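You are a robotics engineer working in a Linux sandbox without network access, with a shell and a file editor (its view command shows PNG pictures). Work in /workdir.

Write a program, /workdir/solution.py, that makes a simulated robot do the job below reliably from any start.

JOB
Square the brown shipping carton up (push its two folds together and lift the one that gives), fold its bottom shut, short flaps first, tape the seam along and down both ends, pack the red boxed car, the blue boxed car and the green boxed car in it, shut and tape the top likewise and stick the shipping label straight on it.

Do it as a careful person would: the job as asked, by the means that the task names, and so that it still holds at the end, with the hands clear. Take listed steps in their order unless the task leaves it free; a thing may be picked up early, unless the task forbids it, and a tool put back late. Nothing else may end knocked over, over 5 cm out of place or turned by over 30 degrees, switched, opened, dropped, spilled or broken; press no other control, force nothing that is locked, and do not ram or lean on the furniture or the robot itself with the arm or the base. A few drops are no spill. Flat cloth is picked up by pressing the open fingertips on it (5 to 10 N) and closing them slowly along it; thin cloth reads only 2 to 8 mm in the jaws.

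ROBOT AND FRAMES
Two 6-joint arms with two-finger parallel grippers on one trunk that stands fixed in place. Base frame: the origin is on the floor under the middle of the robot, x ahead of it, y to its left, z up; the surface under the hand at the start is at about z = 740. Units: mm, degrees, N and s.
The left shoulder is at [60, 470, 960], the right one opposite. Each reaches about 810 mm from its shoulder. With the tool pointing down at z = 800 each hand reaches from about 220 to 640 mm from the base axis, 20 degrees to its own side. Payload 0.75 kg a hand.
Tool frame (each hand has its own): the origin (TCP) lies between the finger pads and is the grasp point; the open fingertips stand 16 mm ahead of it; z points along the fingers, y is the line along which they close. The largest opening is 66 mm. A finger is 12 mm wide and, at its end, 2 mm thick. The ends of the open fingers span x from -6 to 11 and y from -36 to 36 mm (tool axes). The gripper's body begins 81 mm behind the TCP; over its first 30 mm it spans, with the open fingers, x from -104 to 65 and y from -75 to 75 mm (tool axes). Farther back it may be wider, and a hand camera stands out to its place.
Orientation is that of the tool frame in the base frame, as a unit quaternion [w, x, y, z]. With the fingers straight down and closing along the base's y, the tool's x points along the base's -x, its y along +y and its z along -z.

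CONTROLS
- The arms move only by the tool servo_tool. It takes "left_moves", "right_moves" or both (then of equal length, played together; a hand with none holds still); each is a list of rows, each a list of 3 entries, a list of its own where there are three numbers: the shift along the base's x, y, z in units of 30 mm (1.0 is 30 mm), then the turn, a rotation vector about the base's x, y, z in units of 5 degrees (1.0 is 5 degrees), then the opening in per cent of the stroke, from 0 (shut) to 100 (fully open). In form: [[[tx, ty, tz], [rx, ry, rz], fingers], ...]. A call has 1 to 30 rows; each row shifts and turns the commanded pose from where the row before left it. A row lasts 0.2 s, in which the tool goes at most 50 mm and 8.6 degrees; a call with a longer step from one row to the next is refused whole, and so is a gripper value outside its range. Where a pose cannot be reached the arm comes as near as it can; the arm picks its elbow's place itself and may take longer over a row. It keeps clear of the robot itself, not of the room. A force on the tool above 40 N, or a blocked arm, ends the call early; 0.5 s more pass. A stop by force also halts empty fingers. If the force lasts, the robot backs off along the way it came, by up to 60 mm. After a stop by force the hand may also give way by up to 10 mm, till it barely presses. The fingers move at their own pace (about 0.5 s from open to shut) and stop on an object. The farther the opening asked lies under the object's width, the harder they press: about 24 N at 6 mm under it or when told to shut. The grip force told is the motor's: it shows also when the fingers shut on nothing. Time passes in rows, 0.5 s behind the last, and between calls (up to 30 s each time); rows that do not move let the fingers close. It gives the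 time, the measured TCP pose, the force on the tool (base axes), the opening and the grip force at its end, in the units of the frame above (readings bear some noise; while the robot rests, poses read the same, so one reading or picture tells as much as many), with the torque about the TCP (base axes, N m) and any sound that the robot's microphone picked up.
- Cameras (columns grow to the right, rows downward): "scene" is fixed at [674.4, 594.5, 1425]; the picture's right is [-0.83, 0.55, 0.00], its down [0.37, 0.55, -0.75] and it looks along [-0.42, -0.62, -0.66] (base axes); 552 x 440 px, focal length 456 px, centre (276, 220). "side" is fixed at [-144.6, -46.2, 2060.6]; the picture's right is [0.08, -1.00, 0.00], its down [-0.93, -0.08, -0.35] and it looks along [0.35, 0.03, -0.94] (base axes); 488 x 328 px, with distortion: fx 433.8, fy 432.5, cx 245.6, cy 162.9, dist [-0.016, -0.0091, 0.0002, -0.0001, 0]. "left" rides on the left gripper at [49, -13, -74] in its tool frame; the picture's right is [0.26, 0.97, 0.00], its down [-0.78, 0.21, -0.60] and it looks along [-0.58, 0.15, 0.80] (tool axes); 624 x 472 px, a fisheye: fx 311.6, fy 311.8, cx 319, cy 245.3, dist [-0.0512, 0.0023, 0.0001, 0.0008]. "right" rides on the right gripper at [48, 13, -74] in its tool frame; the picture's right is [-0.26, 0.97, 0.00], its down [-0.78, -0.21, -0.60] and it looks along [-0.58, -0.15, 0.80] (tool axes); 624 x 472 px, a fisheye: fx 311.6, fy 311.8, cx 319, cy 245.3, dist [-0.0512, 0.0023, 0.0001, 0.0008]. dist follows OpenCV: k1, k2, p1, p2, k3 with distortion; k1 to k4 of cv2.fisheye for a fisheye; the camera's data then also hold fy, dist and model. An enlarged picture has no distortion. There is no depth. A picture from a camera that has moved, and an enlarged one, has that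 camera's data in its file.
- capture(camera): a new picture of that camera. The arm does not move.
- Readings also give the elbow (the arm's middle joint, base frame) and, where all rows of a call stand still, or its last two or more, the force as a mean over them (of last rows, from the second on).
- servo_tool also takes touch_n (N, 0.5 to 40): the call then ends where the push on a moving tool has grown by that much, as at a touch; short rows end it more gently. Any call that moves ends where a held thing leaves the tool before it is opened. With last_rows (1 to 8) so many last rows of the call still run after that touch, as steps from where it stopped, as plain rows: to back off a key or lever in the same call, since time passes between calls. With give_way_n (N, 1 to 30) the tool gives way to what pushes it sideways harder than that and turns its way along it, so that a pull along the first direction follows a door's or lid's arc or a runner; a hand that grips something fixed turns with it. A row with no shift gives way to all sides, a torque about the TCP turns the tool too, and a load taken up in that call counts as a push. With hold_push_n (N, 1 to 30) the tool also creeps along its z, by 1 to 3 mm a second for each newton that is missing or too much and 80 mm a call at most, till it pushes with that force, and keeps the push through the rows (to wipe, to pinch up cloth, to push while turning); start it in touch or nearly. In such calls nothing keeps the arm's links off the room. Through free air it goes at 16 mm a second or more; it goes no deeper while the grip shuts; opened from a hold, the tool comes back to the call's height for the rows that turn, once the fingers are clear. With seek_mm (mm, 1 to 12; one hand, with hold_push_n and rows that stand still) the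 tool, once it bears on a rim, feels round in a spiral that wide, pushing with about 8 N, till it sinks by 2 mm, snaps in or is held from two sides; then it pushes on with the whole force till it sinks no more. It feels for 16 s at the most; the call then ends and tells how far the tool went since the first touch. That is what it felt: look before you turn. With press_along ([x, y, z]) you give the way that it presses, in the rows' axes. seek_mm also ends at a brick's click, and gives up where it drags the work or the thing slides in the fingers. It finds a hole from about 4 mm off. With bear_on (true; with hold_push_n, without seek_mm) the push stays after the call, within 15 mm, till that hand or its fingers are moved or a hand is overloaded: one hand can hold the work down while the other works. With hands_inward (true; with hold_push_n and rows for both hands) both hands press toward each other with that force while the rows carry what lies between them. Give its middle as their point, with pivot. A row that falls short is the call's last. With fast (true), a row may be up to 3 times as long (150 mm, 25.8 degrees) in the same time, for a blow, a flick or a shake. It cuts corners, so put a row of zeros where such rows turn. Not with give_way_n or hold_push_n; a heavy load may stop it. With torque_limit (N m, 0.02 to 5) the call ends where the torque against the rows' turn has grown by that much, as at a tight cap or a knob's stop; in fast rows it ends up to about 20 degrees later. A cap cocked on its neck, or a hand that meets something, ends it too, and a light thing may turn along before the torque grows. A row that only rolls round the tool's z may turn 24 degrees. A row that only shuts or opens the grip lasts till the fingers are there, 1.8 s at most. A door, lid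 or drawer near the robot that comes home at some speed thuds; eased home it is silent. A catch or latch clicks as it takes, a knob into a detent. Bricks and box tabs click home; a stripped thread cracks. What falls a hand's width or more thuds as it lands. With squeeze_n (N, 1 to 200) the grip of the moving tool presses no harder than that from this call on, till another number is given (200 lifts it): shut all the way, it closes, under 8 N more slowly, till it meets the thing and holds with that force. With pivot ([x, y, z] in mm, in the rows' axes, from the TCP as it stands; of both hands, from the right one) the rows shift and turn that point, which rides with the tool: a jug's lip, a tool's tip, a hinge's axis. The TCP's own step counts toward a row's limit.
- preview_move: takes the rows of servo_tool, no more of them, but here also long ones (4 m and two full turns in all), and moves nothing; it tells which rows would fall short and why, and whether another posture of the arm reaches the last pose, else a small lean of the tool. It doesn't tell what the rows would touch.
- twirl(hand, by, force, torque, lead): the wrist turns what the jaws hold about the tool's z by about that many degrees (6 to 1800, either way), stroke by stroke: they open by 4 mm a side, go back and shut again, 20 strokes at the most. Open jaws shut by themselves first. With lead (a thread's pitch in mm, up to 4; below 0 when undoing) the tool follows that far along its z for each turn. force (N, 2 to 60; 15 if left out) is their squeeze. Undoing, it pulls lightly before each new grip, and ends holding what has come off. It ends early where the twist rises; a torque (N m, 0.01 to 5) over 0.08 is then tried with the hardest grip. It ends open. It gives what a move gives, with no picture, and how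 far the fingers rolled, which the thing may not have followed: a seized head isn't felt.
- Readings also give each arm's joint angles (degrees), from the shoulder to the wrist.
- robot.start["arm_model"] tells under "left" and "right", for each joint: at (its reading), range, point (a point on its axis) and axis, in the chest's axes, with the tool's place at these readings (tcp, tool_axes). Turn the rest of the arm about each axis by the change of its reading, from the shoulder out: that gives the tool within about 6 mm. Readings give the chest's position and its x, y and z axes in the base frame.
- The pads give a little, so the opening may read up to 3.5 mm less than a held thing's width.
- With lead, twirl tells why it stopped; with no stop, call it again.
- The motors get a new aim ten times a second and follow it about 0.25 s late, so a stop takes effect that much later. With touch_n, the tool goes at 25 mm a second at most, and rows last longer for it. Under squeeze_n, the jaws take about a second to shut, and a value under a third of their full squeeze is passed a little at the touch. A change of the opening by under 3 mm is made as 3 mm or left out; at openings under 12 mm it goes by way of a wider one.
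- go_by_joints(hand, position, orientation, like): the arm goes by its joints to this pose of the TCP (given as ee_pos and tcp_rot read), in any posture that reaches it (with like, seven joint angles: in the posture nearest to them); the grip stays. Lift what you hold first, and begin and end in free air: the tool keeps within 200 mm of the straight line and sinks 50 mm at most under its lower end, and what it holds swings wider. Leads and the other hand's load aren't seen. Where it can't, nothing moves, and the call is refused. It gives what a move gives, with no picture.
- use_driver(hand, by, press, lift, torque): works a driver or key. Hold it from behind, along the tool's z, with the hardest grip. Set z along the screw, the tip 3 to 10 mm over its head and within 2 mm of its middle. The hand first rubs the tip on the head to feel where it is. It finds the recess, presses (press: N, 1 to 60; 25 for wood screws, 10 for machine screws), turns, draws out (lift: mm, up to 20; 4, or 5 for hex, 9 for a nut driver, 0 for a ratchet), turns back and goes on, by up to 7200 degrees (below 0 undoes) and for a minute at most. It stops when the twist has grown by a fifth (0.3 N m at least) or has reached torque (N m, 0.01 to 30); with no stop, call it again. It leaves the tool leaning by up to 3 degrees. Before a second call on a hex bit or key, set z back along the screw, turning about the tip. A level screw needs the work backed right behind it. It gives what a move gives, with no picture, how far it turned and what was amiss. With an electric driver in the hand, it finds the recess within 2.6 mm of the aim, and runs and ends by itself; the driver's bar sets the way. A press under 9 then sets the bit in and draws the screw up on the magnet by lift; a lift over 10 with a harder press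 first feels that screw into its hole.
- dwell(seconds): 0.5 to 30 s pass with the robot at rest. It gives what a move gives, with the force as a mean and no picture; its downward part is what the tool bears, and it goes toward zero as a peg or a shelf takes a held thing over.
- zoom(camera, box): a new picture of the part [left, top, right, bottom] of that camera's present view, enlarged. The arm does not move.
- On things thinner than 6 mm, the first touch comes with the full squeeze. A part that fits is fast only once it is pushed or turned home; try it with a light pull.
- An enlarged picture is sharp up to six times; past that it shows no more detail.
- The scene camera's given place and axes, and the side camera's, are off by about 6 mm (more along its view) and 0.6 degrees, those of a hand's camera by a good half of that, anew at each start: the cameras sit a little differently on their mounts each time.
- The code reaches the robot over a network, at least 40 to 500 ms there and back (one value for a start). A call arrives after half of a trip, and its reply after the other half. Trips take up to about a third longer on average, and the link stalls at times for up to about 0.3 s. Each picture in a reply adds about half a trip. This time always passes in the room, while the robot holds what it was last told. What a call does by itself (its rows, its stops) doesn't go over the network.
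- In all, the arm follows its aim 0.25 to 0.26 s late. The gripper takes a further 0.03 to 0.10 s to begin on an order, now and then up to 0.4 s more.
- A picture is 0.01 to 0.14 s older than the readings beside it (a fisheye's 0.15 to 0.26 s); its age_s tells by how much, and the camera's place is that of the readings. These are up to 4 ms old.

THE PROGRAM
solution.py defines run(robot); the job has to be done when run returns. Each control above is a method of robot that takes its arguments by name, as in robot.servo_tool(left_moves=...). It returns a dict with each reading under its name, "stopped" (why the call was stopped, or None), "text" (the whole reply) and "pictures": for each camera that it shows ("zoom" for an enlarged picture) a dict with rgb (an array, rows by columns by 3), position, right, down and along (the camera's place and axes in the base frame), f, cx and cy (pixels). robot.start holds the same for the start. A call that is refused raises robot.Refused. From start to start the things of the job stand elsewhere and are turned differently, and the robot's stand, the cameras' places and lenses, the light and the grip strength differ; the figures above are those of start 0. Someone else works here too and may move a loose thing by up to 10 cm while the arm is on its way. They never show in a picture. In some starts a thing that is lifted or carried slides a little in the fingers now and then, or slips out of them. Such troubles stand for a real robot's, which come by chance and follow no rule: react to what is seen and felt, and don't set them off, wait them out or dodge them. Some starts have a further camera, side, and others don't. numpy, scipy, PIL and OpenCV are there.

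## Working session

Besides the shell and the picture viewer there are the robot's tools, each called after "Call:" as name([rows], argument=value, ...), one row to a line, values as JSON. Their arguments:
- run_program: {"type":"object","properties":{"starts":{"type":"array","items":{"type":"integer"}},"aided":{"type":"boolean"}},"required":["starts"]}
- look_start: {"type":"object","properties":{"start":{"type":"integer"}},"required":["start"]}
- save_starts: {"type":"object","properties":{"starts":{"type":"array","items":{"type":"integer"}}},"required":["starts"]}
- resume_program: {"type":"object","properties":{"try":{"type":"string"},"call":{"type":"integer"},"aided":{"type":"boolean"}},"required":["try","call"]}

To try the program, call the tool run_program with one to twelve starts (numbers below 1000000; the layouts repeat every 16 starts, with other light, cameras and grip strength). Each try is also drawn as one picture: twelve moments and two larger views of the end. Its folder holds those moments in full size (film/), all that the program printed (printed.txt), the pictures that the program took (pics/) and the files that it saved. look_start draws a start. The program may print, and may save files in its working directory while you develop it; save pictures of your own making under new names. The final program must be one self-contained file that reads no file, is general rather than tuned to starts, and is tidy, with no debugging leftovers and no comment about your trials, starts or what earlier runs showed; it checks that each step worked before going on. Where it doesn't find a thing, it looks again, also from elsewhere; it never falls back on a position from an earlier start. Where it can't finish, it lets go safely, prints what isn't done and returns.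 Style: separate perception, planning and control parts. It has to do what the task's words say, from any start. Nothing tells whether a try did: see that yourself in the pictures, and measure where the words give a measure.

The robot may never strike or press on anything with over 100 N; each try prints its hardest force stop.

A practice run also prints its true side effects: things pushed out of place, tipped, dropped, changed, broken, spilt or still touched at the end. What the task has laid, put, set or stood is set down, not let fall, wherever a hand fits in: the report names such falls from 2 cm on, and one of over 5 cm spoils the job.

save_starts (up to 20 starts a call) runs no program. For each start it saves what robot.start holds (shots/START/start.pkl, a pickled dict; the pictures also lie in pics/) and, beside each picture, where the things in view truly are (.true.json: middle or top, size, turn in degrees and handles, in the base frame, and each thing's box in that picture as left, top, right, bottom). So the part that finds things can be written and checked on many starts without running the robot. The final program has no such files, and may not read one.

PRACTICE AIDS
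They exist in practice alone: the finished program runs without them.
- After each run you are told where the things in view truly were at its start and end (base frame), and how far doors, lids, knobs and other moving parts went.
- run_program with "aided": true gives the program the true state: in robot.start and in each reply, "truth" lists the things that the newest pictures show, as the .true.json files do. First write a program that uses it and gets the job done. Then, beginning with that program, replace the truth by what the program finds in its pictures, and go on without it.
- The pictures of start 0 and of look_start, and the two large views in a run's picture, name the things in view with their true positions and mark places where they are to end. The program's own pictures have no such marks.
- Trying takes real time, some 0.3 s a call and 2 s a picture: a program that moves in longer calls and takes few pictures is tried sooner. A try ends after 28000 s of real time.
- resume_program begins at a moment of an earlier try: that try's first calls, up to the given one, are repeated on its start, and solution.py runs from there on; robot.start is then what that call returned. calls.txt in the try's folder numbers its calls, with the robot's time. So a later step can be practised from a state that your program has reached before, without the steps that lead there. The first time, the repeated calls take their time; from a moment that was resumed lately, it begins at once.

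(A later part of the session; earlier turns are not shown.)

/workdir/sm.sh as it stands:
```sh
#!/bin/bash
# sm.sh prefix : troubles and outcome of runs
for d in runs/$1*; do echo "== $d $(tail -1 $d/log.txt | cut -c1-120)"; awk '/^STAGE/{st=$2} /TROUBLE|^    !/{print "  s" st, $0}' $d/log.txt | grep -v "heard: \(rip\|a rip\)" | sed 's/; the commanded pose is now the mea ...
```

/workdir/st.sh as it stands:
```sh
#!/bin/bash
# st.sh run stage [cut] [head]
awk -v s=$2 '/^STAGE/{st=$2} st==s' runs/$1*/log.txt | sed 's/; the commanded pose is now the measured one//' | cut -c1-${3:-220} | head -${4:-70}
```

Call:
run_program(starts=[69,71,73,74,75,70], aided=true)

```text
start 69: the program ran to its end; ended at 1636 s after 759 calls; force stops 0; side effects: none; picture: runs/117_start69/film.png
truly, at the start (base frame, mm): brown shipping carton middle [408.0, -8.0, 742.0], turned -106.0 degrees; red boxed car middle [303.0, 210.0, 761.0], turned 111.0 degrees; brown shipping carton inside top [363.0, 5.0, 816.0], turned -106.0 degrees; blue boxed car middle [410.0, 213.0, 761.0], turned -78.0 degrees; green boxed car middle [550.0, 185.0, 761.0], turned -19.0 degrees; shipping label middle [558.0, -328.0, 815.0], turned -95.0 degrees; brown shipping carton back bottom flap middle [281.0, -122.0, 751.0], turned to 0.0 degrees (shut 90.0, open 0.0); brown shipping carton back wall middle [368.0, -147.0, 751.0], turned to 178.0 degrees (shut 90.0, open 0.0); brown shipping carton front bottom flap middle [322.0, 17.0, 742.0], turned to 0.0 degrees (shut 90.0, open 0.0); brown shipping carton back top flap middle [454.0, -172.0, 751.0], turned to 0.0 degrees (shut 90.0, open 0.0); brown shipping carton left bottom flap middle [333.0, 42.0, 748.0], turned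 to 0.0 degrees (shut 90.0, open 0.0); brown shipping carton left wall middle [416.0, 18.0, 748.0], turned to 2.0 degrees (shut 90.0, open 0.0); brown shipping carton front top flap middle [495.0, -33.0, 742.0], turned to 0.0 degrees (shut 90.0, open 0.0); brown shipping carton left top flap middle [499.0, -6.0, 748.0], turned to 0.0 degrees (shut 90.0, open 0.0); label feeder middle [584.0, -330.0, 777.0], turned -95.0 degrees; red tape gun middle [393.0, -442.0, 769.0], turned -80.0 degrees
truly, at the end (base frame, mm): brown shipping carton middle [278.0, -36.0, 795.0], turned 140.0 degrees; red boxed car middle [274.0, 68.0, 769.0], turned -134.0 degrees; brown shipping carton inside top [325.0, 21.0, 748.0], turned 140.0 degrees; blue boxed car middle [375.0, -22.0, 769.0], turned 53.0 degrees; green boxed car middle [326.0, 23.0, 767.0], turned 49.0 degrees; shipping label middle [298.0, -3.0, 850.0], turned 50.0 degrees; red tape gun middle [395.0, -450.0, 769.0], turned -79.0 degrees; guide pillar middle [355.0, -695.0, 775.0], turned -90.0 degrees; label feeder middle [584.0, -330.0, 777.0], turned -95.0 degrees; brown shipping carton right top flap middle [276.0, 63.0, 844.0], turned to 89.9 degrees (shut 90.0, open 0.0); cavity insert middle [435.0, -700.0, 753.0], turned 86.0 degrees; brown shipping carton right wall middle [248.0, 87.0, 795.0], turned to 90.0 degrees (shut 90.0, open 0.0); guide pillar middle [355.0, -755.0, 775.0], turned -90.0 degrees; brown shipping carton back top flap middle [350.0, 50.0, 848.0], turned to 90.2 degrees (shut 90.0, open 0.0); spot lamp middle [535.0, 639.0, 747.0], turned -84.0 degrees; brown shipping carton back wall middle [373.0, 78.0, 795.0], turned to 90.0 degrees (shut 90.0, open 0.0)
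truly, parts that move: brown shipping carton back bottom flap turns from 90 (shut) to 0 (open) degrees: 0 at the start, -1.6 to 90.3 on the way, 90 at the end; brown shipping carton back wall turns from 90 (shut) to 0 (open) degrees: 178 at the start, 45 to 178 on the way, 90 at the end; brown shipping carton front bottom flap turns from 90 (shut) to 0 (open) degrees: 0 at the start, 0 to 90.3 on the way, 90 at the end; brown shipping carton back top flap turns from 90 (shut) to 0 (open) degrees: 0 at the start, -48 to 90.3 on the way, 90.2 at the end; brown shipping carton left bottom flap turns from 90 (shut) to 0 (open) degrees: 0 at the start, -12 to 133.7 on the way, 89.7 at the end; brown shipping carton left wall turns from 90 (shut) to 0 (open) degrees: 2 at the start, 2 to 135 on the way, 90 at the end; brown shipping carton front top flap turns from 90 (shut) to 0 (open) degrees: 0 at the start, -43.6 to 90.3 on the way, 90.2 at the end; brown shipping carton left top flap turns from 90 (shut) to 0 (open) degrees: 0 at the start, 0 to 133.8 on the way, 89.9 at the end

start 71: the program ran to its end; ended at 1650 s after 853 calls; force stops 0; side effects: none; picture: runs/117_start71/film.png
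truly, at the start (base frame, mm): red boxed car middle [245.0, 134.0, 761.0], turned -101.0 degrees; brown shipping carton inside top [451.0, 59.0, 816.0], turned -98.0 degrees; blue boxed car middle [378.0, 246.0, 761.0], turned -83.0 degrees; green boxed car middle [567.0, 296.0, 761.0], turned 70.0 degrees; shipping label middle [592.0, -358.0, 815.0], turned -96.0 degrees; brown shipping carton back bottom flap middle [387.0, -78.0, 751.0], turned to 0.0 degrees (shut 90.0, open 0.0); brown shipping carton right bottom flap middle [387.0, -106.0, 744.0], turned to -0.0 degrees (shut 90.0, open 0.0); brown shipping carton back wall middle [476.0, -91.0, 751.0], turned to 178.0 degrees (shut 90.0, open 0.0); brown shipping carton front bottom flap middle [408.0, 65.0, 742.0], turned to 0.0 degrees (shut 90.0, open 0.0); brown shipping carton right wall middle [472.0, -119.0, 744.0], turned to 2.0 degrees (shut 90.0, open 0.0); brown shipping carton left bottom flap middle [416.0, 92.0, 748.0], turned to 0.0 degrees (shut 90.0, open 0.0); brown shipping carton left wall middle [501.0, 79.0, 748.0], turned to 2.0 degrees (shut 90.0, open 0.0); brown shipping carton back top flap middle [566.0, -104.0, 751.0], turned to 0.0 degrees (shut 90.0, open 0.0); brown shipping carton right top flap middle [558.0, -131.0, 744.0], turned to -0.0 degrees (shut 90.0, open 0.0); brown shipping carton front top flap middle [587.0, 39.0, 742.0], turned to 0.0 degrees (shut 90.0, open 0.0); brown shipping carton left top flap middle [587.0, 67.0, 748.0], turned to 0.0 degrees (shut 90.0, open 0.0)
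truly, at the end (base frame, mm): brown shipping carton middle [331.0, -117.0, 795.0], turned 149.0 degrees; red boxed car middle [311.0, -17.0, 769.0], turned 55.0 degrees; brown shipping carton inside top [369.0, -53.0, 748.0], turned 149.0 degrees; blue boxed car middle [432.0, -85.0, 769.0], turned 63.0 degrees; green boxed car middle [369.0, -53.0, 767.0], turned -120.0 degrees; shipping label middle [354.0, -78.0, 850.0], turned 60.0 degrees; red tape gun middle [317.0, -399.0, 769.0], turned -77.0 degrees; guide pillar middle [305.0, -645.0, 775.0], turned -90.0 degrees; cavity insert middle [385.0, -650.0, 753.0], turned 86.0 degrees; guide pillar middle [305.0, -705.0, 775.0], turned -90.0 degrees; cavity insert middle [460.0, -650.0, 753.0], turned -87.0 degrees; brown shipping carton front top flap middle [350.0, -85.0, 848.0], turned to 90.2 degrees (shut 90.0, open 0.0); brown shipping carton left top flap middle [425.0, -86.0, 844.0], turned to 89.9 degrees (shut 90.0, open 0.0); label feeder middle [618.0, -361.0, 777.0], turned -96.0 degrees; cavity insert middle [385.0, -725.0, 753.0], turned -90.0 degrees; brown shipping carton left wall middle [456.0, -105.0, 795.0], turned to 90.0 degrees (shut 90.0, open 0.0)
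truly, parts that move: brown shipping carton back bottom flap turns from 90 (shut) to 0 (open) degrees: 0 at the start, -1.5 to 90.3 on the way, 90 at the end; brown shipping carton right bottom flap turns from 90 (shut) to 0 (open) degrees: -0 at the start, -12.3 to 134.7 on the way, 89.7 at the end; brown shipping carton back wall turns from 90 (shut) to 0 (open) degrees: 178 at the start, 45 to 178 on the way, 90 at the end; brown shipping carton front bottom flap turns from 90 (shut) to 0 (open) degrees: 0 at the start, -0.2 to 90.3 on the way, 90 at the end; brown shipping carton right wall turns from 90 (shut) to 0 (open) degrees: 2 at the start, 2 to 135 on the way, 90 at the end; brown shipping carton left bottom flap turns from 90 (shut) to 0 (open) degrees: 0 at the start, -12 to 133.6 on the way, 89.7 at the end; brown shipping carton left wall turns from 90 (shut) to 0 (open) degrees: 2 at the start, 2 to 135 on the way, 90 at the end; brown shipping carton back top flap turns from 90 (shut) to 0 (open) degrees: 0 at the start, -47 to 90.3 on the way, 90.2 at the end

start 73: the program ran to its end; ended at 1796 s after 793 calls; force stops 0; side effects: none; picture: runs/117_start73/film.png
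truly, at the start (base frame, mm): brown shipping carton middle [379.0, 103.0, 742.0], turned -64.0 degrees; red boxed car middle [347.0, 313.0, 761.0], turned -91.0 degrees; brown shipping carton inside top [337.0, 82.0, 816.0], turned -64.0 degrees; blue boxed car middle [464.0, 335.0, 761.0], turned 89.0 degrees; green boxed car middle [599.0, 337.0, 761.0], turned -129.0 degrees; shipping label middle [571.0, -284.0, 815.0], turned -86.0 degrees; brown shipping carton back bottom flap middle [362.0, -67.0, 751.0], turned to 0.0 degrees (shut 90.0, open 0.0); brown shipping carton right bottom flap middle [378.0, -90.0, 744.0], turned to -0.0 degrees (shut 90.0, open 0.0); brown shipping carton back wall middle [443.0, -27.0, 751.0], turned to 178.0 degrees (shut 90.0, open 0.0); brown shipping carton front bottom flap middle [298.0, 63.0, 742.0], turned to 0.0 degrees (shut 90.0, open 0.0); brown shipping carton right wall middle [455.0, -52.0, 744.0], turned to 2.0 degrees (shut 90.0, open 0.0); brown shipping carton left bottom flap middle [289.0, 90.0, 749.0], turned to 0.0 degrees (shut 90.0, open 0.0); brown shipping carton left wall middle [367.0, 128.0, 749.0], turned to 2.0 degrees (shut 90.0, open 0.0); brown shipping carton left top flap middle [444.0, 166.0, 749.0], turned to 0.0 degrees (shut 90.0, open 0.0); brown shipping carton back top flap middle [524.0, 13.0, 751.0], turned to 0.0 degrees (shut 90.0, open 0.0); brown shipping carton right top flap middle [532.0, -14.0, 744.0], turned to -0.0 degrees (shut 90.0, open 0.0)
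truly, at the end (base frame, mm): brown shipping carton middle [337.0, -95.0, 795.0], turned 148.0 degrees; red boxed car middle [431.0, -69.0, 769.0], turned -129.0 degrees; brown shipping carton inside top [376.0, -33.0, 748.0], turned 148.0 degrees; blue boxed car middle [317.0, 4.0, 769.0], turned 60.0 degrees; green boxed car middle [374.0, -36.0, 765.0], turned 57.0 degrees; shipping label middle [356.0, -59.0, 850.0], turned 58.0 degrees; guide pillar middle [355.0, -545.0, 775.0], turned -90.0 degrees; red tape gun middle [402.0, -294.0, 769.0], turned -63.0 degrees; guide pillar middle [355.0, -605.0, 775.0], turned -90.0 degrees; cavity insert middle [435.0, -550.0, 753.0], turned 86.0 degrees; cavity insert middle [435.0, -625.0, 753.0], turned -90.0 degrees; cavity insert middle [510.0, -550.0, 753.0], turned -87.0 degrees; clamp bar middle [330.0, -705.0, 746.0], turned -3.0 degrees; cavity insert middle [510.0, -625.0, 753.0], turned 94.0 degrees; brown shipping carton front top flap middle [356.0, -64.0, 848.0], turned to 90.2 degrees (shut 90.0, open 0.0); label feeder middle [597.0, -282.0, 777.0], turned -86.0 degrees
truly, parts that move: brown shipping carton back bottom flap turns from 90 (shut) to 0 (open) degrees: 0 at the start, -1.7 to 90.3 on the way, 90 at the end; brown shipping carton right bottom flap turns from 90 (shut) to 0 (open) degrees: -0 at the start, -11.1 to 133.4 on the way, 89.7 at the end; brown shipping carton back wall turns from 90 (shut) to 0 (open) degrees: 178 at the start, 45 to 178 on the way, 90.1 at the end; brown shipping carton front bottom flap turns from 90 (shut) to 0 (open) degrees: 0 at the start, 0 to 90.3 on the way, 90 at the end; brown shipping carton right wall turns from 90 (shut) to 0 (open) degrees: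 2 at the start, 2 to 135 on the way, 89.9 at the end; brown shipping carton left bottom flap turns from 90 (shut) to 0 (open) degrees: 0 at the start, -11.4 to 134 on the way, 89.7 at the end; brown shipping carton left wall turns from 90 (shut) to 0 (open) degrees: 2 at the start, 2 to 135 on the way, 89.9 at the end; brown shipping carton left top flap turns from 90 (shut) to 0 (open) degrees: 0 at the start, 0 to 133 on the way, 89.9 at the end

start 74: the program ran to its end; ended at 1079 s after 514 calls; force stops 0; side effects: none; picture: runs/117_start74/film.png
truly, at the start (base frame, mm): brown shipping carton middle [382.0, 57.0, 742.0], turned -90.0 degrees; red boxed car middle [361.0, 307.0, 761.0], turned 109.0 degrees; brown shipping carton inside top [335.0, 57.0, 816.0], turned -90.0 degrees; blue boxed car middle [472.0, 301.0, 761.0], turned -92.0 degrees; green boxed car middle [662.0, 250.0, 761.0], turned -142.0 degrees; shipping label middle [531.0, -282.0, 815.0], turned -99.0 degrees; brown shipping carton back wall middle [381.0, -88.0, 751.0], turned to 178.0 degrees (shut 90.0, open 0.0); brown shipping carton back bottom flap middle [291.0, -87.0, 751.0], turned to 0.0 degrees (shut 90.0, open 0.0); brown shipping carton back top flap middle [471.0, -88.0, 751.0], turned to 0.0 degrees (shut 90.0, open 0.0); brown shipping carton front bottom flap middle [292.0, 57.0, 742.0], turned to 0.0 degrees (shut 90.0, open 0.0); brown shipping carton left wall middle [382.0, 85.0, 748.0], turned to 2.0 degrees (shut 90.0, open 0.0); brown shipping carton left bottom flap middle [296.0, 85.0, 748.0], turned to 0.0 degrees (shut 90.0, open 0.0); brown shipping carton front top flap middle [472.0, 57.0, 742.0], turned to 0.0 degrees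 (shut 90.0, open 0.0); brown shipping carton left top flap middle [468.0, 84.0, 748.0], turned to 0.0 degrees (shut 90.0, open 0.0); label feeder middle [557.0, -286.0, 777.0], turned -99.0 degrees; red tape gun middle [358.0, -366.0, 769.0], turned -70.0 degrees
truly, at the end (base frame, mm): brown shipping carton middle [340.0, 39.0, 795.0], turned 64.0 degrees; red boxed car middle [439.0, 67.0, 769.0], turned 150.0 degrees; brown shipping carton inside top [407.0, 6.0, 748.0], turned 64.0 degrees; blue boxed car middle [385.0, -57.0, 769.0], turned -20.0 degrees; green boxed car middle [754.0, 232.0, 761.0], turned -145.0 degrees; shipping label middle [531.0, -282.0, 815.0], turned -99.0 degrees; brown shipping carton right top flap middle [452.0, 99.0, 881.0], turned to 0.0 degrees (shut 90.0, open 0.0); brown shipping carton front top flap middle [329.0, 44.0, 883.0], turned to -19.6 degrees (shut 90.0, open 0.0); brown shipping carton back top flap middle [487.0, -30.0, 882.0], turned to -21.2 degrees (shut 90.0, open 0.0); brown shipping carton left top flap middle [363.0, -85.0, 881.0], turned to 0.1 degrees (shut 90.0, open 0.0); brown shipping carton right wall middle [452.0, 99.0, 795.0], turned to 89.3 degrees (shut 90.0, open 0.0); brown shipping carton back wall middle [475.0, -24.0, 795.0], turned to 90.7 degrees (shut 90.0, open 0.0); brown shipping carton left wall middle [363.0, -85.0, 795.0], turned to 89.3 degrees (shut 90.0, open 0.0); brown shipping carton right bottom flap middle [436.0, 65.0, 746.0], turned to 89.7 degrees (shut 90.0, open 0.0); brown shipping carton front bottom flap middle [373.0, 23.0, 742.0], turned to 90.0 degrees (shut 90.0, open 0.0); brown shipping carton back bottom flap middle [441.0, -8.0, 742.0], turned to 89.9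 degrees (shut 90.0, open 0.0)
truly, parts that move: brown shipping carton back wall turns from 90 (shut) to 0 (open) degrees: 178 at the start, 45 to 178 on the way, 90.7 at the end; brown shipping carton back bottom flap turns from 90 (shut) to 0 (open) degrees: 0 at the start, -1.1 to 90.3 on the way, 89.9 at the end; brown shipping carton back top flap turns from 90 (shut) to 0 (open) degrees: 0 at the start, -47.4 to 2.2 on the way, -21.2 at the end; brown shipping carton front bottom flap turns from 90 (shut) to 0 (open) degrees: 0 at the start, 0 to 90.3 on the way, 90 at the end; brown shipping carton left wall turns from 90 (shut) to 0 (open) degrees: 2 at the start, 2 to 135 on the way, 89.3 at the end; brown shipping carton left bottom flap turns from 90 (shut) to 0 (open) degrees: 0 at the start, -10.7 to 134.5 on the way, 89.7 at the end; brown shipping carton front top flap turns from 90 (shut) to 0 (open) degrees: 0 at the start, -44.5 to 1.9 on the way, -19.6 at the end; brown shipping carton left top flap turns from 90 (shut) to 0 (open) degrees: 0 at the start, 0 to 0.1 on the way, 0.1 at the end

start 75: the program ran to its end; ended at 1731 s after 885 calls; force stops 0; side effects: none; picture: runs/117_start75/film.png
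truly, at the start (base frame, mm): brown shipping carton middle [458.0, 53.0, 742.0], turned -96.0 degrees; red boxed car middle [325.0, 276.0, 761.0], turned -80.0 degrees; brown shipping carton inside top [411.0, 57.0, 816.0], turned -96.0 degrees; blue boxed car middle [458.0, 332.0, 761.0], turned 110.0 degrees; green boxed car middle [686.0, 193.0, 761.0], turned -168.0 degrees; shipping label middle [596.0, -418.0, 815.0], turned -126.0 degrees; brown shipping carton left bottom flap middle [375.0, 89.0, 748.0], turned to 0.0 degrees (shut 90.0, open 0.0); brown shipping carton front bottom flap middle [368.0, 62.0, 742.0], turned to 0.0 degrees (shut 90.0, open 0.0); brown shipping carton left wall middle [461.0, 80.0, 748.0], turned to 2.0 degrees (shut 90.0, open 0.0); brown shipping carton left top flap middle [547.0, 72.0, 748.0], turned to 0.0 degrees (shut 90.0, open 0.0); brown shipping carton back bottom flap middle [354.0, -83.0, 751.0], turned to 0.0 degrees (shut 90.0, open 0.0); brown shipping carton front top flap middle [548.0, 44.0, 742.0], turned to 0.0 degrees (shut 90.0, open 0.0); brown shipping carton back wall middle [444.0, -92.0, 751.0], turned to 178.0 degrees (shut 90.0, open 0.0); brown shipping carton back top flap middle [533.0, -100.0, 751.0], turned to 0.0 degrees (shut 90.0, open 0.0)
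truly, at the end (base frame, mm): brown shipping carton middle [274.0, -36.0, 795.0], turned 137.0 degrees; red boxed car middle [375.0, -24.0, 769.0], turned -129.0 degrees; brown shipping carton inside top [325.0, 18.0, 748.0], turned 137.0 degrees; blue boxed car middle [271.0, 62.0, 769.0], turned 51.0 degrees; green boxed car middle [323.0, 15.0, 765.0], turned 46.0 degrees; shipping label middle [301.0, -4.0, 850.0], turned 48.0 degrees; red tape gun middle [373.0, -396.0, 769.0], turned -75.0 degrees; guide pillar middle [355.0, -645.0, 775.0], turned -90.0 degrees; guide pillar middle [355.0, -705.0, 775.0], turned -90.0 degrees; cavity insert middle [435.0, -650.0, 753.0], turned 86.0 degrees; label feeder middle [617.0, -433.0, 777.0], turned -126.0 degrees; brown shipping carton right top flap middle [277.0, 62.0, 844.0], turned to 89.9 degrees (shut 90.0, open 0.0); cavity insert middle [510.0, -650.0, 753.0], turned -87.0 degrees; brown shipping carton right wall middle [250.0, 88.0, 795.0], turned to 90.0 degrees (shut 90.0, open 0.0); brown shipping carton back top flap middle [350.0, 46.0, 848.0], turned to 90.2 degrees (shut 90.0, open 0.0); cavity insert middle [435.0, -725.0, 753.0], turned -90.0 degrees
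truly, parts that move: brown shipping carton left bottom flap turns from 90 (shut) to 0 (open) degrees: 0 at the start, -10.6 to 134.7 on the way, 89.7 at the end; brown shipping carton front bottom flap turns from 90 (shut) to 0 (open) degrees: 0 at the start, -0.2 to 90.3 on the way, 90 at the end; brown shipping carton left wall turns from 90 (shut) to 0 (open) degrees: 2 at the start, 2 to 135 on the way, 90 at the end; brown shipping carton left top flap turns from 90 (shut) to 0 (open) degrees: 0 at the start, 0 to 135.1 on the way, 89.9 at the end; brown shipping carton back bottom flap turns from 90 (shut) to 0 (open) degrees: 0 at the start, -1.1 to 90.3 on the way, 90 at the end; brown shipping carton front top flap turns from 90 (shut) to 0 (open) degrees: 0 at the start, -43.4 to 90.3 on the way, 90.2 at the end; brown shipping carton back wall turns from 90 (shut) to 0 (open) degrees: 178 at the start, 45 to 178 on the way, 90 at the end; brown shipping carton back top flap turns from 90 (shut) to 0 (open) degrees: 0 at the start, -44.7 to 90.4 on the way, 90.2 at the end

start 70: the program ran to its end; ended at 1832 s after 751 calls; force stops 0; side effects: none; picture: runs/117_start70/film.png
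truly, at the start (base frame, mm): brown shipping carton middle [340.0, 126.0, 742.0], turned -71.0 degrees; red boxed car middle [327.0, 379.0, 761.0], turned 77.0 degrees; brown shipping carton inside top [296.0, 111.0, 816.0], turned -71.0 degrees; blue boxed car middle [433.0, 349.0, 761.0], turned -83.0 degrees; green boxed car middle [528.0, 276.0, 761.0], turned 80.0 degrees; shipping label middle [568.0, -198.0, 815.0], turned -95.0 degrees; brown shipping carton back bottom flap middle [302.0, -40.0, 751.0], turned to 0.0 degrees (shut 90.0, open 0.0); brown shipping carton front bottom flap middle [255.0, 97.0, 742.0], turned to 0.0 degrees (shut 90.0, open 0.0); brown shipping carton back wall middle [387.0, -11.0, 751.0], turned to 178.0 degrees (shut 90.0, open 0.0); brown shipping carton left bottom flap middle [250.0, 124.0, 749.0], turned to 0.0 degrees (shut 90.0, open 0.0); brown shipping carton right wall middle [396.0, -37.0, 744.0], turned to 2.0 degrees (shut 90.0, open 0.0); brown shipping carton left wall middle [331.0, 152.0, 749.0], turned to 2.0 degrees (shut 90.0, open 0.0); brown shipping carton back top flap middle [472.0, 18.0, 751.0], turned to 0.0 degrees (shut 90.0, open 0.0); brown shipping carton right top flap middle [478.0, -9.0, 744.0], turned to -0.0 degrees (shut 90.0, open 0.0); brown shipping carton front top flap middle [425.0, 155.0, 742.0], turned to 0.0 degrees (shut 90.0, open 0.0); brown shipping carton left top flap middle [413.0, 180.0, 749.0], turned to 0.0 degrees (shut 90.0, open 0.0)
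truly, at the end (base frame, mm): brown shipping carton middle [288.0, 24.0, 795.0], turned 123.0 degrees; red boxed car middle [385.0, 6.0, 769.0], turned 28.0 degrees; brown shipping carton inside top [350.0, 64.0, 748.0], turned 123.0 degrees; blue boxed car middle [309.0, 122.0, 769.0], turned -144.0 degrees; green boxed car middle [350.0, 65.0, 767.0], turned 34.0 degrees; shipping label middle [320.0, 47.0, 850.0], turned 32.0 degrees; guide pillar middle [355.0, -545.0, 775.0], turned -90.0 degrees; red tape gun middle [383.0, -260.0, 769.0], turned -67.0 degrees; guide pillar middle [355.0, -605.0, 775.0], turned -90.0 degrees; cavity insert middle [435.0, -550.0, 753.0], turned 86.0 degrees; brown shipping carton right top flap middle [315.0, 118.0, 844.0], turned to 89.8 degrees (shut 90.0, open 0.0); brown shipping carton right wall middle [295.0, 150.0, 795.0], turned to 90.0 degrees (shut 90.0, open 0.0); cavity insert middle [435.0, -625.0, 753.0], turned -90.0 degrees; cavity insert middle [510.0, -550.0, 753.0], turned -87.0 degrees; brown shipping carton back top flap middle [382.0, 84.0, 848.0], turned to 90.1 degrees (shut 90.0, open 0.0); clamp bar middle [330.0, -705.0, 746.0], turned -3.0 degrees
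truly, parts that move: brown shipping carton back bottom flap turns from 90 (shut) to 0 (open) degrees: 0 at the start, -2.1 to 90.3 on the way, 90 at the end; brown shipping carton front bottom flap turns from 90 (shut) to 0 (open) degrees: 0 at the start, 0 to 90.3 on the way, 90 at the end; brown shipping carton back wall turns from 90 (shut) to 0 (open) degrees: 178 at the start, 45 to 178 on the way, 90 at the end; brown shipping carton left bottom flap turns from 90 (shut) to 0 (open) degrees: 0 at the start, -11 to 134.2 on the way, 89.7 at the end; brown shipping carton right wall turns from 90 (shut) to 0 (open) degrees: 2 at the start, 2 to 135 on the way, 90 at the end; brown shipping carton left wall turns from 90 (shut) to 0 (open) degrees: 2 at the start, 2 to 135 on the way, 90 at the end; brown shipping carton back top flap turns from 90 (shut) to 0 (open) degrees: 0 at the start, -44.6 to 90.4 on the way, 90.1 at the end; brown shipping carton right top flap turns from 90 (shut) to 0 (open) degrees: -0 at the start, -0 to 134.3 on the way, 89.8 at the end
```

```bash
cd /workdir && ./sm.sh 117 200 16; grep -h peak runs/117*/log.txt | awk '{print $3,$5}' | sort | uniq -c; ./st.sh 117_start74 9 220 30; cat runs/117_start74/printed.txt | head
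```

```text
== runs/117_start69 END call 759 clock 1635.5 cpu 193
  s5     ! 302 servo_tool  ['heard: snap']
  s12     ! 650 servo_tool  ['heard: snap, rip']
  s12     ! 652 servo_tool  ['heard: snap']
== runs/117_start70 END call 751 clock 1831.4 cpu 208
  s5     ! 300 servo_tool  ['heard: snap']
  s12     ! 624 servo_tool  ['heard: snap']
== runs/117_start71 END call 853 clock 1650.3 cpu 184
  s2   TROUBLE 106 a hand strayed from its way @ run:2988 square_up:2256 push_folds:2342 perf:2905 perform:1696
  s2   TROUBLE 152 a hand strayed from its way @ run:2988 square_up:2256 push_folds:2342 perf:2905 perform:1696
  s5     ! 415 servo_tool  ['heard: snap']
  s12     ! 769 servo_tool  ['heard: snap']
== runs/117_start73 END call 793 clock 1796.2 cpu 184
  s5     ! 328 servo_tool  ['heard: snap']
  s12     ! 687 servo_tool  ['heard: snap']
== runs/117_start74 GAVE UP Trouble('it does not get into the carton')
  s5     ! 300 servo_tool  ['heard: snap']
  s9   TROUBLE 476 the green car is out of reach @ pack:2626 pack_car:2670 shift_car:2654 take_car:2636 reach_for:2172
  s9   TROUBLE 484 the green car is out of reach @ pack:2626 pack_car:2670 shift_car:2654 take_car:2636 reach_for:2172
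  s9   TROUBLE 492 the green car is out of reach @ pack:2626 pack_car:2670 shift_car:2654 take_car:2636 reach_for:2172
  s9   TROUBLE 500 the green car is out of reach @ pack:2626 pack_car:2670 shift_car:2654 take_car:2636 reach_for:2172
  s9   TROUBLE 508 the green car is out of reach @ pack:2626 pack_car:2670 shift_car:2654 take_car:2636 reach_for:2172
  s9   TROUBLE 514 it does not get into the carton @ _run_module_as_main:203  run:2988 pack:2631
== runs/117_start75 END call 885 clock 1731.1 cpu 190
  s2   TROUBLE 112 a hand strayed from its way @ run:2988 square_up:2256 push_folds:2342 perf:2905 perform:1696
  s2   TROUBLE 137 a hand strayed from its way @ run:2988 square_up:2256 push_folds:2342 perf:2905 perform:1696
  s2   TROUBLE 165 a hand strayed from its way @ run:2988 square_up:2256 push_folds:2342 perf:2905 perform:1696
  s5     ! 406 servo_tool  ['heard: snap']
  s12     ! 769 servo_tool  ['heard: snap']
STAGE 9 packing the green car call 463 clock 968.4 cpu 130
  chose best_place (406,11,848)-114 20
  fit find green 0466l (654,255,762)38 d [ 0.5 -2.1  0.5] a0.81 err(-3,1,0) 0 tilt0
  chose best_grip None -inf
  rated best_grip G(-33,0,19)(-5,0,-9) -inf
  rated best_grip G(33,0,19)(5,0,-9) -inf
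  fit stayed green 0470l (747,374,762)-3 d [ 93.3 118.4 -40.7] a0.00 err(-1,138,0) -38 tilt0
  fit find green 0472l (746,229,762)15 d [ 92.8 -26.7 -22.5] a0.23 err(-2,-7,0) -19 tilt0
  spot green (720,215,762)160
  fit find green 0472l (748,228,762)-165 d [27.7 13.  35.4] a0.22 err(0,-8,0) -20 tilt0
  fit find green 0472l,0474l (745,237,762)35 d [ 91.1 -18.3  -3.4] a0.61 err(-3,1,0) -0 tilt0
  fit find green 0472l,0474l,0476l (745,237,762)35 d [0.6 0.3 0.1] a0.67 err(-3,2,0) -0 tilt0
  chose best_grip None -inf
  rated best_grip G(-3,0,20)(0,0,-10) -inf
  rated best_grip G(3,0,20)(0,0,-10) -inf
  TROUBLE 476 the green car is out of reach @ pack:2626 pack_car:2670 shift_car:2654 take_car:2636 reach_for:2172
  vote in_carton card 0482l -0.08
  vote in_carton green 0482l -1.00
  chose best_place (406,11,848)-114 20
  fit find green 0484l (744,237,762)34 d [-1.  -0.6 -0.3] a0.44 err(-4,1,0) -1 tilt0
  spot green (740,235,762)30
  fit find green 0484l (744,236,762)34 d [4.2 1.5 4.3] a0.44 err(-4,1,0) -1 tilt0
  chose best_grip None -inf
  rated best_grip G(-33,0,19)(-5,0,-9) -inf
  rated best_grip G(33,0,19)(5,0,-9) -inf
  chose best_grip None -inf
  rated best_grip G(-3,0,20)(0,0,-10) -inf
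  rated best_grip G(3,0,20)(0,0,-10) -inf
  TROUBLE 484 the green car is out of reach @ pack:2626 pack_car:2670 shift_car:2654 take_car:2636 reach_for:2172
  vote in_carton card 0490l -0.08
```

```bash
cd /workdir && sed -n 1,250p src/h_plan.py
```

```text
# ---------------------------------------------------------------- planning: steps and obstacles

# A step: where each hand goes, the force with which it then pushes, and the speed.
Step = namedtuple("Step", "hands pushes speed", defaults=[None, 40.0])
# A grip: the tool before a thing, at it, and once the pads have set the thing square to them; all in the thing's frame.
Grip = namedtuple("Grip", "before at level")
CAMERA_EDGE, TIP_MIDDLE, BACK_EDGE = vec(9, 0, 17), vec(3.2, 0, 17), vec(-2.5, 0, 17)
SLACK = {side: np.zeros(3) for side in SIDES}


def reaching(point, R, nose=TIP_MIDDLE):
    """The tool pose with these axes that has its nose at a point."""
    return Pose(point - R @ nose, R)


def track(steps, side):
    return [step.hands[side] for step in steps if side in step.hands]


def one_hand(side, poses, push=None, speed=60.0):
    return [Step({side: pose}, None if push is None else {side: push}, speed) for pose in poses]


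def taking_steps(side, place, grip):
    """Up to a thing, round it and up with it."""
    return one_hand(side, [place @ grip.before, place @ grip.at, (place @ grip.level).shifted(0, 0, 100)])


def setting_steps(side, place, grip):
    pose = place @ grip.level
    return one_hand(side, [pose.shifted(0, 0, 100), pose], speed=40)


def choose(options, rate, enough=20.0):
    """Of (option, cost) pairs, the option whose least rating, less its cost, is greatest; and that rating."""
    def worth(rating):
        return min(rating, 2 * rating - 6)

    best, most = (None, -np.inf), -80.0
    for option, cost in sorted(options, key=lambda pair: pair[1]):
        least, ratings = enough, iter(rate(option))
        while worth(least) - cost > most:
            rating = next(ratings, None)
            if rating is None:
                best, most = (option, least), worth(least) - cost
            else:
                least = min(least, rating)
    return best


def stations(xs, ys, yaws, height, usual=None):
    """Level frames to choose from, with a cost for straying from the usual one, or from the first."""
    frames = [Pose((x, y, TABLE + height), rot_z(yaw)) for x in xs for y in ys for yaw in yaws]
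    return [(frame, vec(*frame.gap(usual or frames[0])) @ (1 / 25, 1 / 6)) for frame in frames]


def between(start, goal, count):
    return [start.toward(goal, share) for share in np.linspace(0, 1, count)]


def facing(carton, direction):
    """The same carton, with the seam counted from the end that suits a direction."""
    if carton.rim.x @ direction >= 0:
        return carton
    return carton._replace(rim=carton.rim @ Pose(R=rot_z(180)), flaps=np.roll(carton.flaps, 2))


def with_flaps(carton, long, angle):
    return carton._replace(flaps=np.where(np.arange(4) % 2 == long, angle, carton.flaps))


def carton_box(carton):
    """A block round the carton and its flaps."""
    angles = np.radians(carton.flaps)
    out = 74 * np.maximum(-np.sin(angles), 0) + np.tile(sheared(HALF_WALLS @ np.eye(2, 3), abs(carton.skew))[:2] + 1.5, 2)
    return Box.between(carton.rim, (-out[2], -out[3], -carton.depth), (out[0], out[1], 3 + 71 * np.cos(angles).max()))


def car_boxes(car):
    return {"box": Box(car, CAR)}


def gun_boxes(gun):
    return {"handle": Box.between(gun, (-157, -11, 0), (-20, 11, 45)),
            "roll": Box.between(gun, (-20, -30, 0), (88, 79, 58)),
            "nose": Box.between(gun, (80, -50, 0), (152, 15, 58))}


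def feeder_boxes(label):
    return {"body": Box.between(label, (-60, -36, -75), (60, 84, 0)),
            "label": Box.between(label, (-38, -57, -2), (38, -36, 0))}


def leaflet_boxes(leaflet):
    board = leaflet.turned(leaflet.x, -np.degrees(np.arctan2(*LEAFLET_TOP[1:])))
    return {"board": Box.between(board, (-215, -5, -40), (215, 110, 300)),
            "foot": Box.between(leaflet, (-215, 10, 0), (215, 200, 30))}


def dragging_steps(start, goal, spot, lean):
    """Both hands press on a level face, at a spot and opposite it, and drag the face's frame to a goal."""
    spots = {side: SIDE[side] * spot for side in SIDES}
    path = [facing_hands(frame.at(spots["left"]), frame.at(spots["right"]), lean, BACK_EDGE)
            for frame in between(start, goal, 4)]
    ways = {side: goal.at(spots[side]) - start.at(spots[side]) for side in SIDES}
    pressing = {side: -5 * EZ for side in SIDES}
    dragging = {side: 4 * way / max(np.linalg.norm(way), 15) - 5 * EZ for side, way in ways.items()}
    above = [{side: pose.shifted(0, 0, 45) for side, pose in hands.items()} for hands in (path[0], path[-1])]
    return [Step(above[0], SLACK), Step(path[0], SLACK), Step(path[0], pressing), Step(path[0], dragging),
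            *[Step(hands, dragging) for hands in path[1:]], Step(path[-1], pressing), Step(path[-1], SLACK), Step(above[1])]


# ---------------------------------------------------------------- planning: squaring

ON_FOLD, FOLD_LEAN, FINGER_WIDTH, OFF_MIDDLE = -15.0, 16.0, 11.5, 40.0
FLAT_TO_MIDDLE = Pose((SHORT / 2, 0, 9))
FLAT_SPOTS = [vec(120, 0, 0), vec(90, 0, 0), vec(105, -40, 0), vec(105, 40, 0)]
# The walls' angle, the force along the diagonal, and the left hand's lean.
GIVING = [(8, 15, 19), (16, 14.5, 22), (25, 12, 22), (35, 8, 22)]
OPENING = [(45, 6, 22), (60, 4.6, 25), (73, 3.9, 28), (85, 3.4, 31), (66, 1.8, 27), (46, 0, 22)]
# How far folded card springs back (degrees), and the moment at which the four folds yield (N mm).
SPRINGBACK, YIELDING = 44.0, 400.0
RAISINGS = [((side, dip, slant), dip / 4 + slant / 10) for side in SIDES for dip in (35, 45, 55) for slant in (10, 25)]


def facing_hands(left, right, lean, nose=CAMERA_EDGE):
    """Both hands at two points, leaning away from each other."""
    across = unit((right - left) * vec(1, 1, 0))
    return {side: reaching(point, axes_zx(turn(np.cross(EZ, across), SIDE[side] * lean) @ -EZ, -SIDE[side] * across), nose)
            for side, point in zip(SIDES, (left, right))}


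def outer_folds(flat, angle, gap=0.0, lean=FOLD_LEAN):
    """Where the fingertips meet the two folds of the lying carton; the left ones just clear the table."""
    return (flat.at(-LONG / 2 - gap, ON_FOLD, FINGER_WIDTH * heading(lean)[1]),
            flat.at(vec(LONG / 2 + gap, ON_FOLD, 3) + SHORT * rot_y(-angle)[:, 0]))


def beside_folds(flat, angle, gap, lift=0.0):
    return facing_hands(*np.add(outer_folds(flat, angle, gap), lift * EZ), FOLD_LEAN)


def pushing_folds(flat, strokes):
    """Push the two folds together and lift the right one, which gives."""
    steps = []
    for angle, force, lean in strokes:
        left, right = outer_folds(flat, angle, 0, lean)
        hands = {**facing_hands(left, right, lean), "right": facing_hands(left, right, FOLD_LEAN)["right"]}
        push = force * unit(right - left)
        steps.append(Step(hands, {"left": (push @ flat.x) * flat.x - force / 5 * EZ, "right": 0.5 * EZ - push}, 30))
    return steps


def feeling_steps(flat):
    """Come down beside the flat carton's folds till the fingertips bear on the table."""
    over, near, on = (beside_folds(flat, 0, 6, lift) for lift in (50, 25, 0))
    return [Step(over), Step(near), Step(on, None, 30), Step(on, {side: -6 * EZ for side in SIDES})]


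def opening_steps(flat, angle, place):
    """Come to the folds and make them give; slide the carton to a place, open it wide, and come away."""
    return ([Step(beside_folds(flat, angle, 6), SLACK), Step(beside_folds(flat, angle, -2), None, 15)]
            + pushing_folds(flat, [(angle, 11, FOLD_LEAN)] + [stroke for stroke in GIVING if stroke[0] > angle]),
            pushing_folds(place, OPENING) + [Step(beside_folds(place, 41, 12, lift), SLACK) for lift in (8, 60)])


def lifted(steps, lifts):
    return [step._replace(hands={side: pose.shifted(0, 0, lifts[side]) for side, pose in step.hands.items()})
            for step in steps]


def wall_frame(tube, number):
    """A frame in the middle of a flap's crease, x along the crease and z up the flap."""
    along = sheared(heading(90 * number + 90), tube.skew)
    return tube.rim @ Pose(sheared(CREASES[number] * vec(1, 1, 0), tube.skew), axes_zx(EZ, along))


def tipped(tube, tip):
    """The lying carton, tipped up over its far edge."""
    edge = tube.rim.at(sheared(vec(0, -HALF_WALLS[1], -RIM_ON_FLAPS), tube.skew))
    return tube._replace(rim=tube.rim.turned(tube.rim.x, -tip, about=edge))


def raising_steps(tube, place, side, dip, slant):
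    """A dipping hand hooks the lying carton's upper flap and lifts; it pinches the flap and hangs the carton upright."""
    pinch = reaching(vec(45, 0, 42), axes_zx(rot_y(-SIDE[side] * slant) @ -EZ, -SIDE[side] * EX))
    hooking = [wall_frame(tipped(tube, tip), 1) @ pinch.shifted(0, -20, 0).turned(EX, askew, about=74 * EZ)
               for tip, askew in ((0, dip), (6, dip - 12), (16, dip / 2), (32, 0))]
    first, last = (wall_frame(each, 1) @ pinch for each in (tipped(tube, 32), tube._replace(rim=place)))
    carrying = [first.toward(last, share).shifted(0, 0, lift) for share, lift in ((0, 0), (0.2, 45), (0.6, 60), (1, 30), (1, 0))]
    return (one_hand(side, [hooking[0].advanced(-50)] + hooking, speed=40),
            one_hand(side, carrying + [last.advanced(-50)]))


def bending_steps(tube, past):
    """Both hands go round the standing carton's short flaps by its blunt corners, pull it past square, and come away."""
    sense, start = np.copysign(1, tube.skew), abs(tube.skew)

    def step(skew, strain=0.0, inward=0.0, back=0.0):
        hands = {side: wall_frame(tube._replace(skew=sense * skew), number) @ Pose(inward * EY, turn(EX, 11))
                 @ reaching(vec(-sense * OFF_MIDDLE, 0, 42 + back), axes_zx(-EZ, -SIDE[side] * EX))
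                 for side, number in zip(SIDES, (2, 0))}
        apart = hands["right"].at(TIP_MIDDLE) - hands["left"].at(TIP_MIDDLE)
        pull = apart * min(strain / SPRINGBACK, 1) * YIELDING / (2 * OFF_MIDDLE * LONG * heading(skew)[0])
        return Step(hands, {"left": -pull, "right": pull})

    return ([step(start, 0, 7, 55), step(start, 0, 7), step(start)],
            [step(skew, start - skew) for skew in np.linspace(start, -past, 7)[1:]]
            + [step(-share * past, share * past) for share in (0.6, 0.3, 0)], [step(0, 0, 7), step(0, 0, 7, 55)])


# ---------------------------------------------------------------- planning: flaps

class Flap:
    """One flap, by its crease and the level direction that leads out of the carton there."""

    def __init__(self, rim, number):
        self.out, self.crease = rim.R @ heading(90 * number), rim.at(CREASES[number])
        self.along = np.cross(EZ, self.out)

    def inward(self, angle):
        """The direction in which the flap is pushed shut."""
        return turn(self.along, -angle) @ -self.out

    def face(self, angle, radius):
        """A point on the outer face."""
        return self.crease + turn(self.along, -angle) @ EZ * radius - 1.9 * self.inward(angle)

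    def hand(self, angle, radius, lean, camera_out=False):
        """The pose in which a hand that leans outward has its fingertips on the flap."""
        R = axes_zx(turn(self.along, lean) @ -EZ, (EZ - self.out) * (-1 if camera_out else 1))
        rocked = 5.8 * abs(np.sin(np.radians(90 - angle - lean)))
        return reaching(self.face(angle, radius), rot_z(20) @ R if camera_out else R).advanced(-rocked)


def folding_steps(rim, long, strokes, speed=40.0):
    """Both hands fold two facing flaps; a stroke is an angle, a radius, the hands' lean and a force."""
    flaps = {"left": Flap(rim, 1 if long else 2), "right": Flap(rim, 3 if long else 0)}
    return [Step({side: flap.hand(angle, radius, lean, long and side == "right") for side, flap in flaps.items()},
                 {side: force * flap.inward(angle) for side, flap in flaps.items()}, speed)
            for angle, radius, lean, force in strokes]


def short_flap_steps(rim, angle=0.0):
    """Fold the short flaps well past shut, so that they stay down; and come away."""
    away = folding_steps(rim, False, [(100, 31, 29, 4), (50, 40, 29, 0)], 60)
    away.append(Step({side: pose.advanced(-70) for side, pose in away[-1].hands.items()}, SLACK, 120))
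    return folding_steps(rim, False, [(angle - 16, 55, 80, 0), (angle, 55, 80, 0), (8, 55, 76, 5), (20, 55, 66, 5),
```

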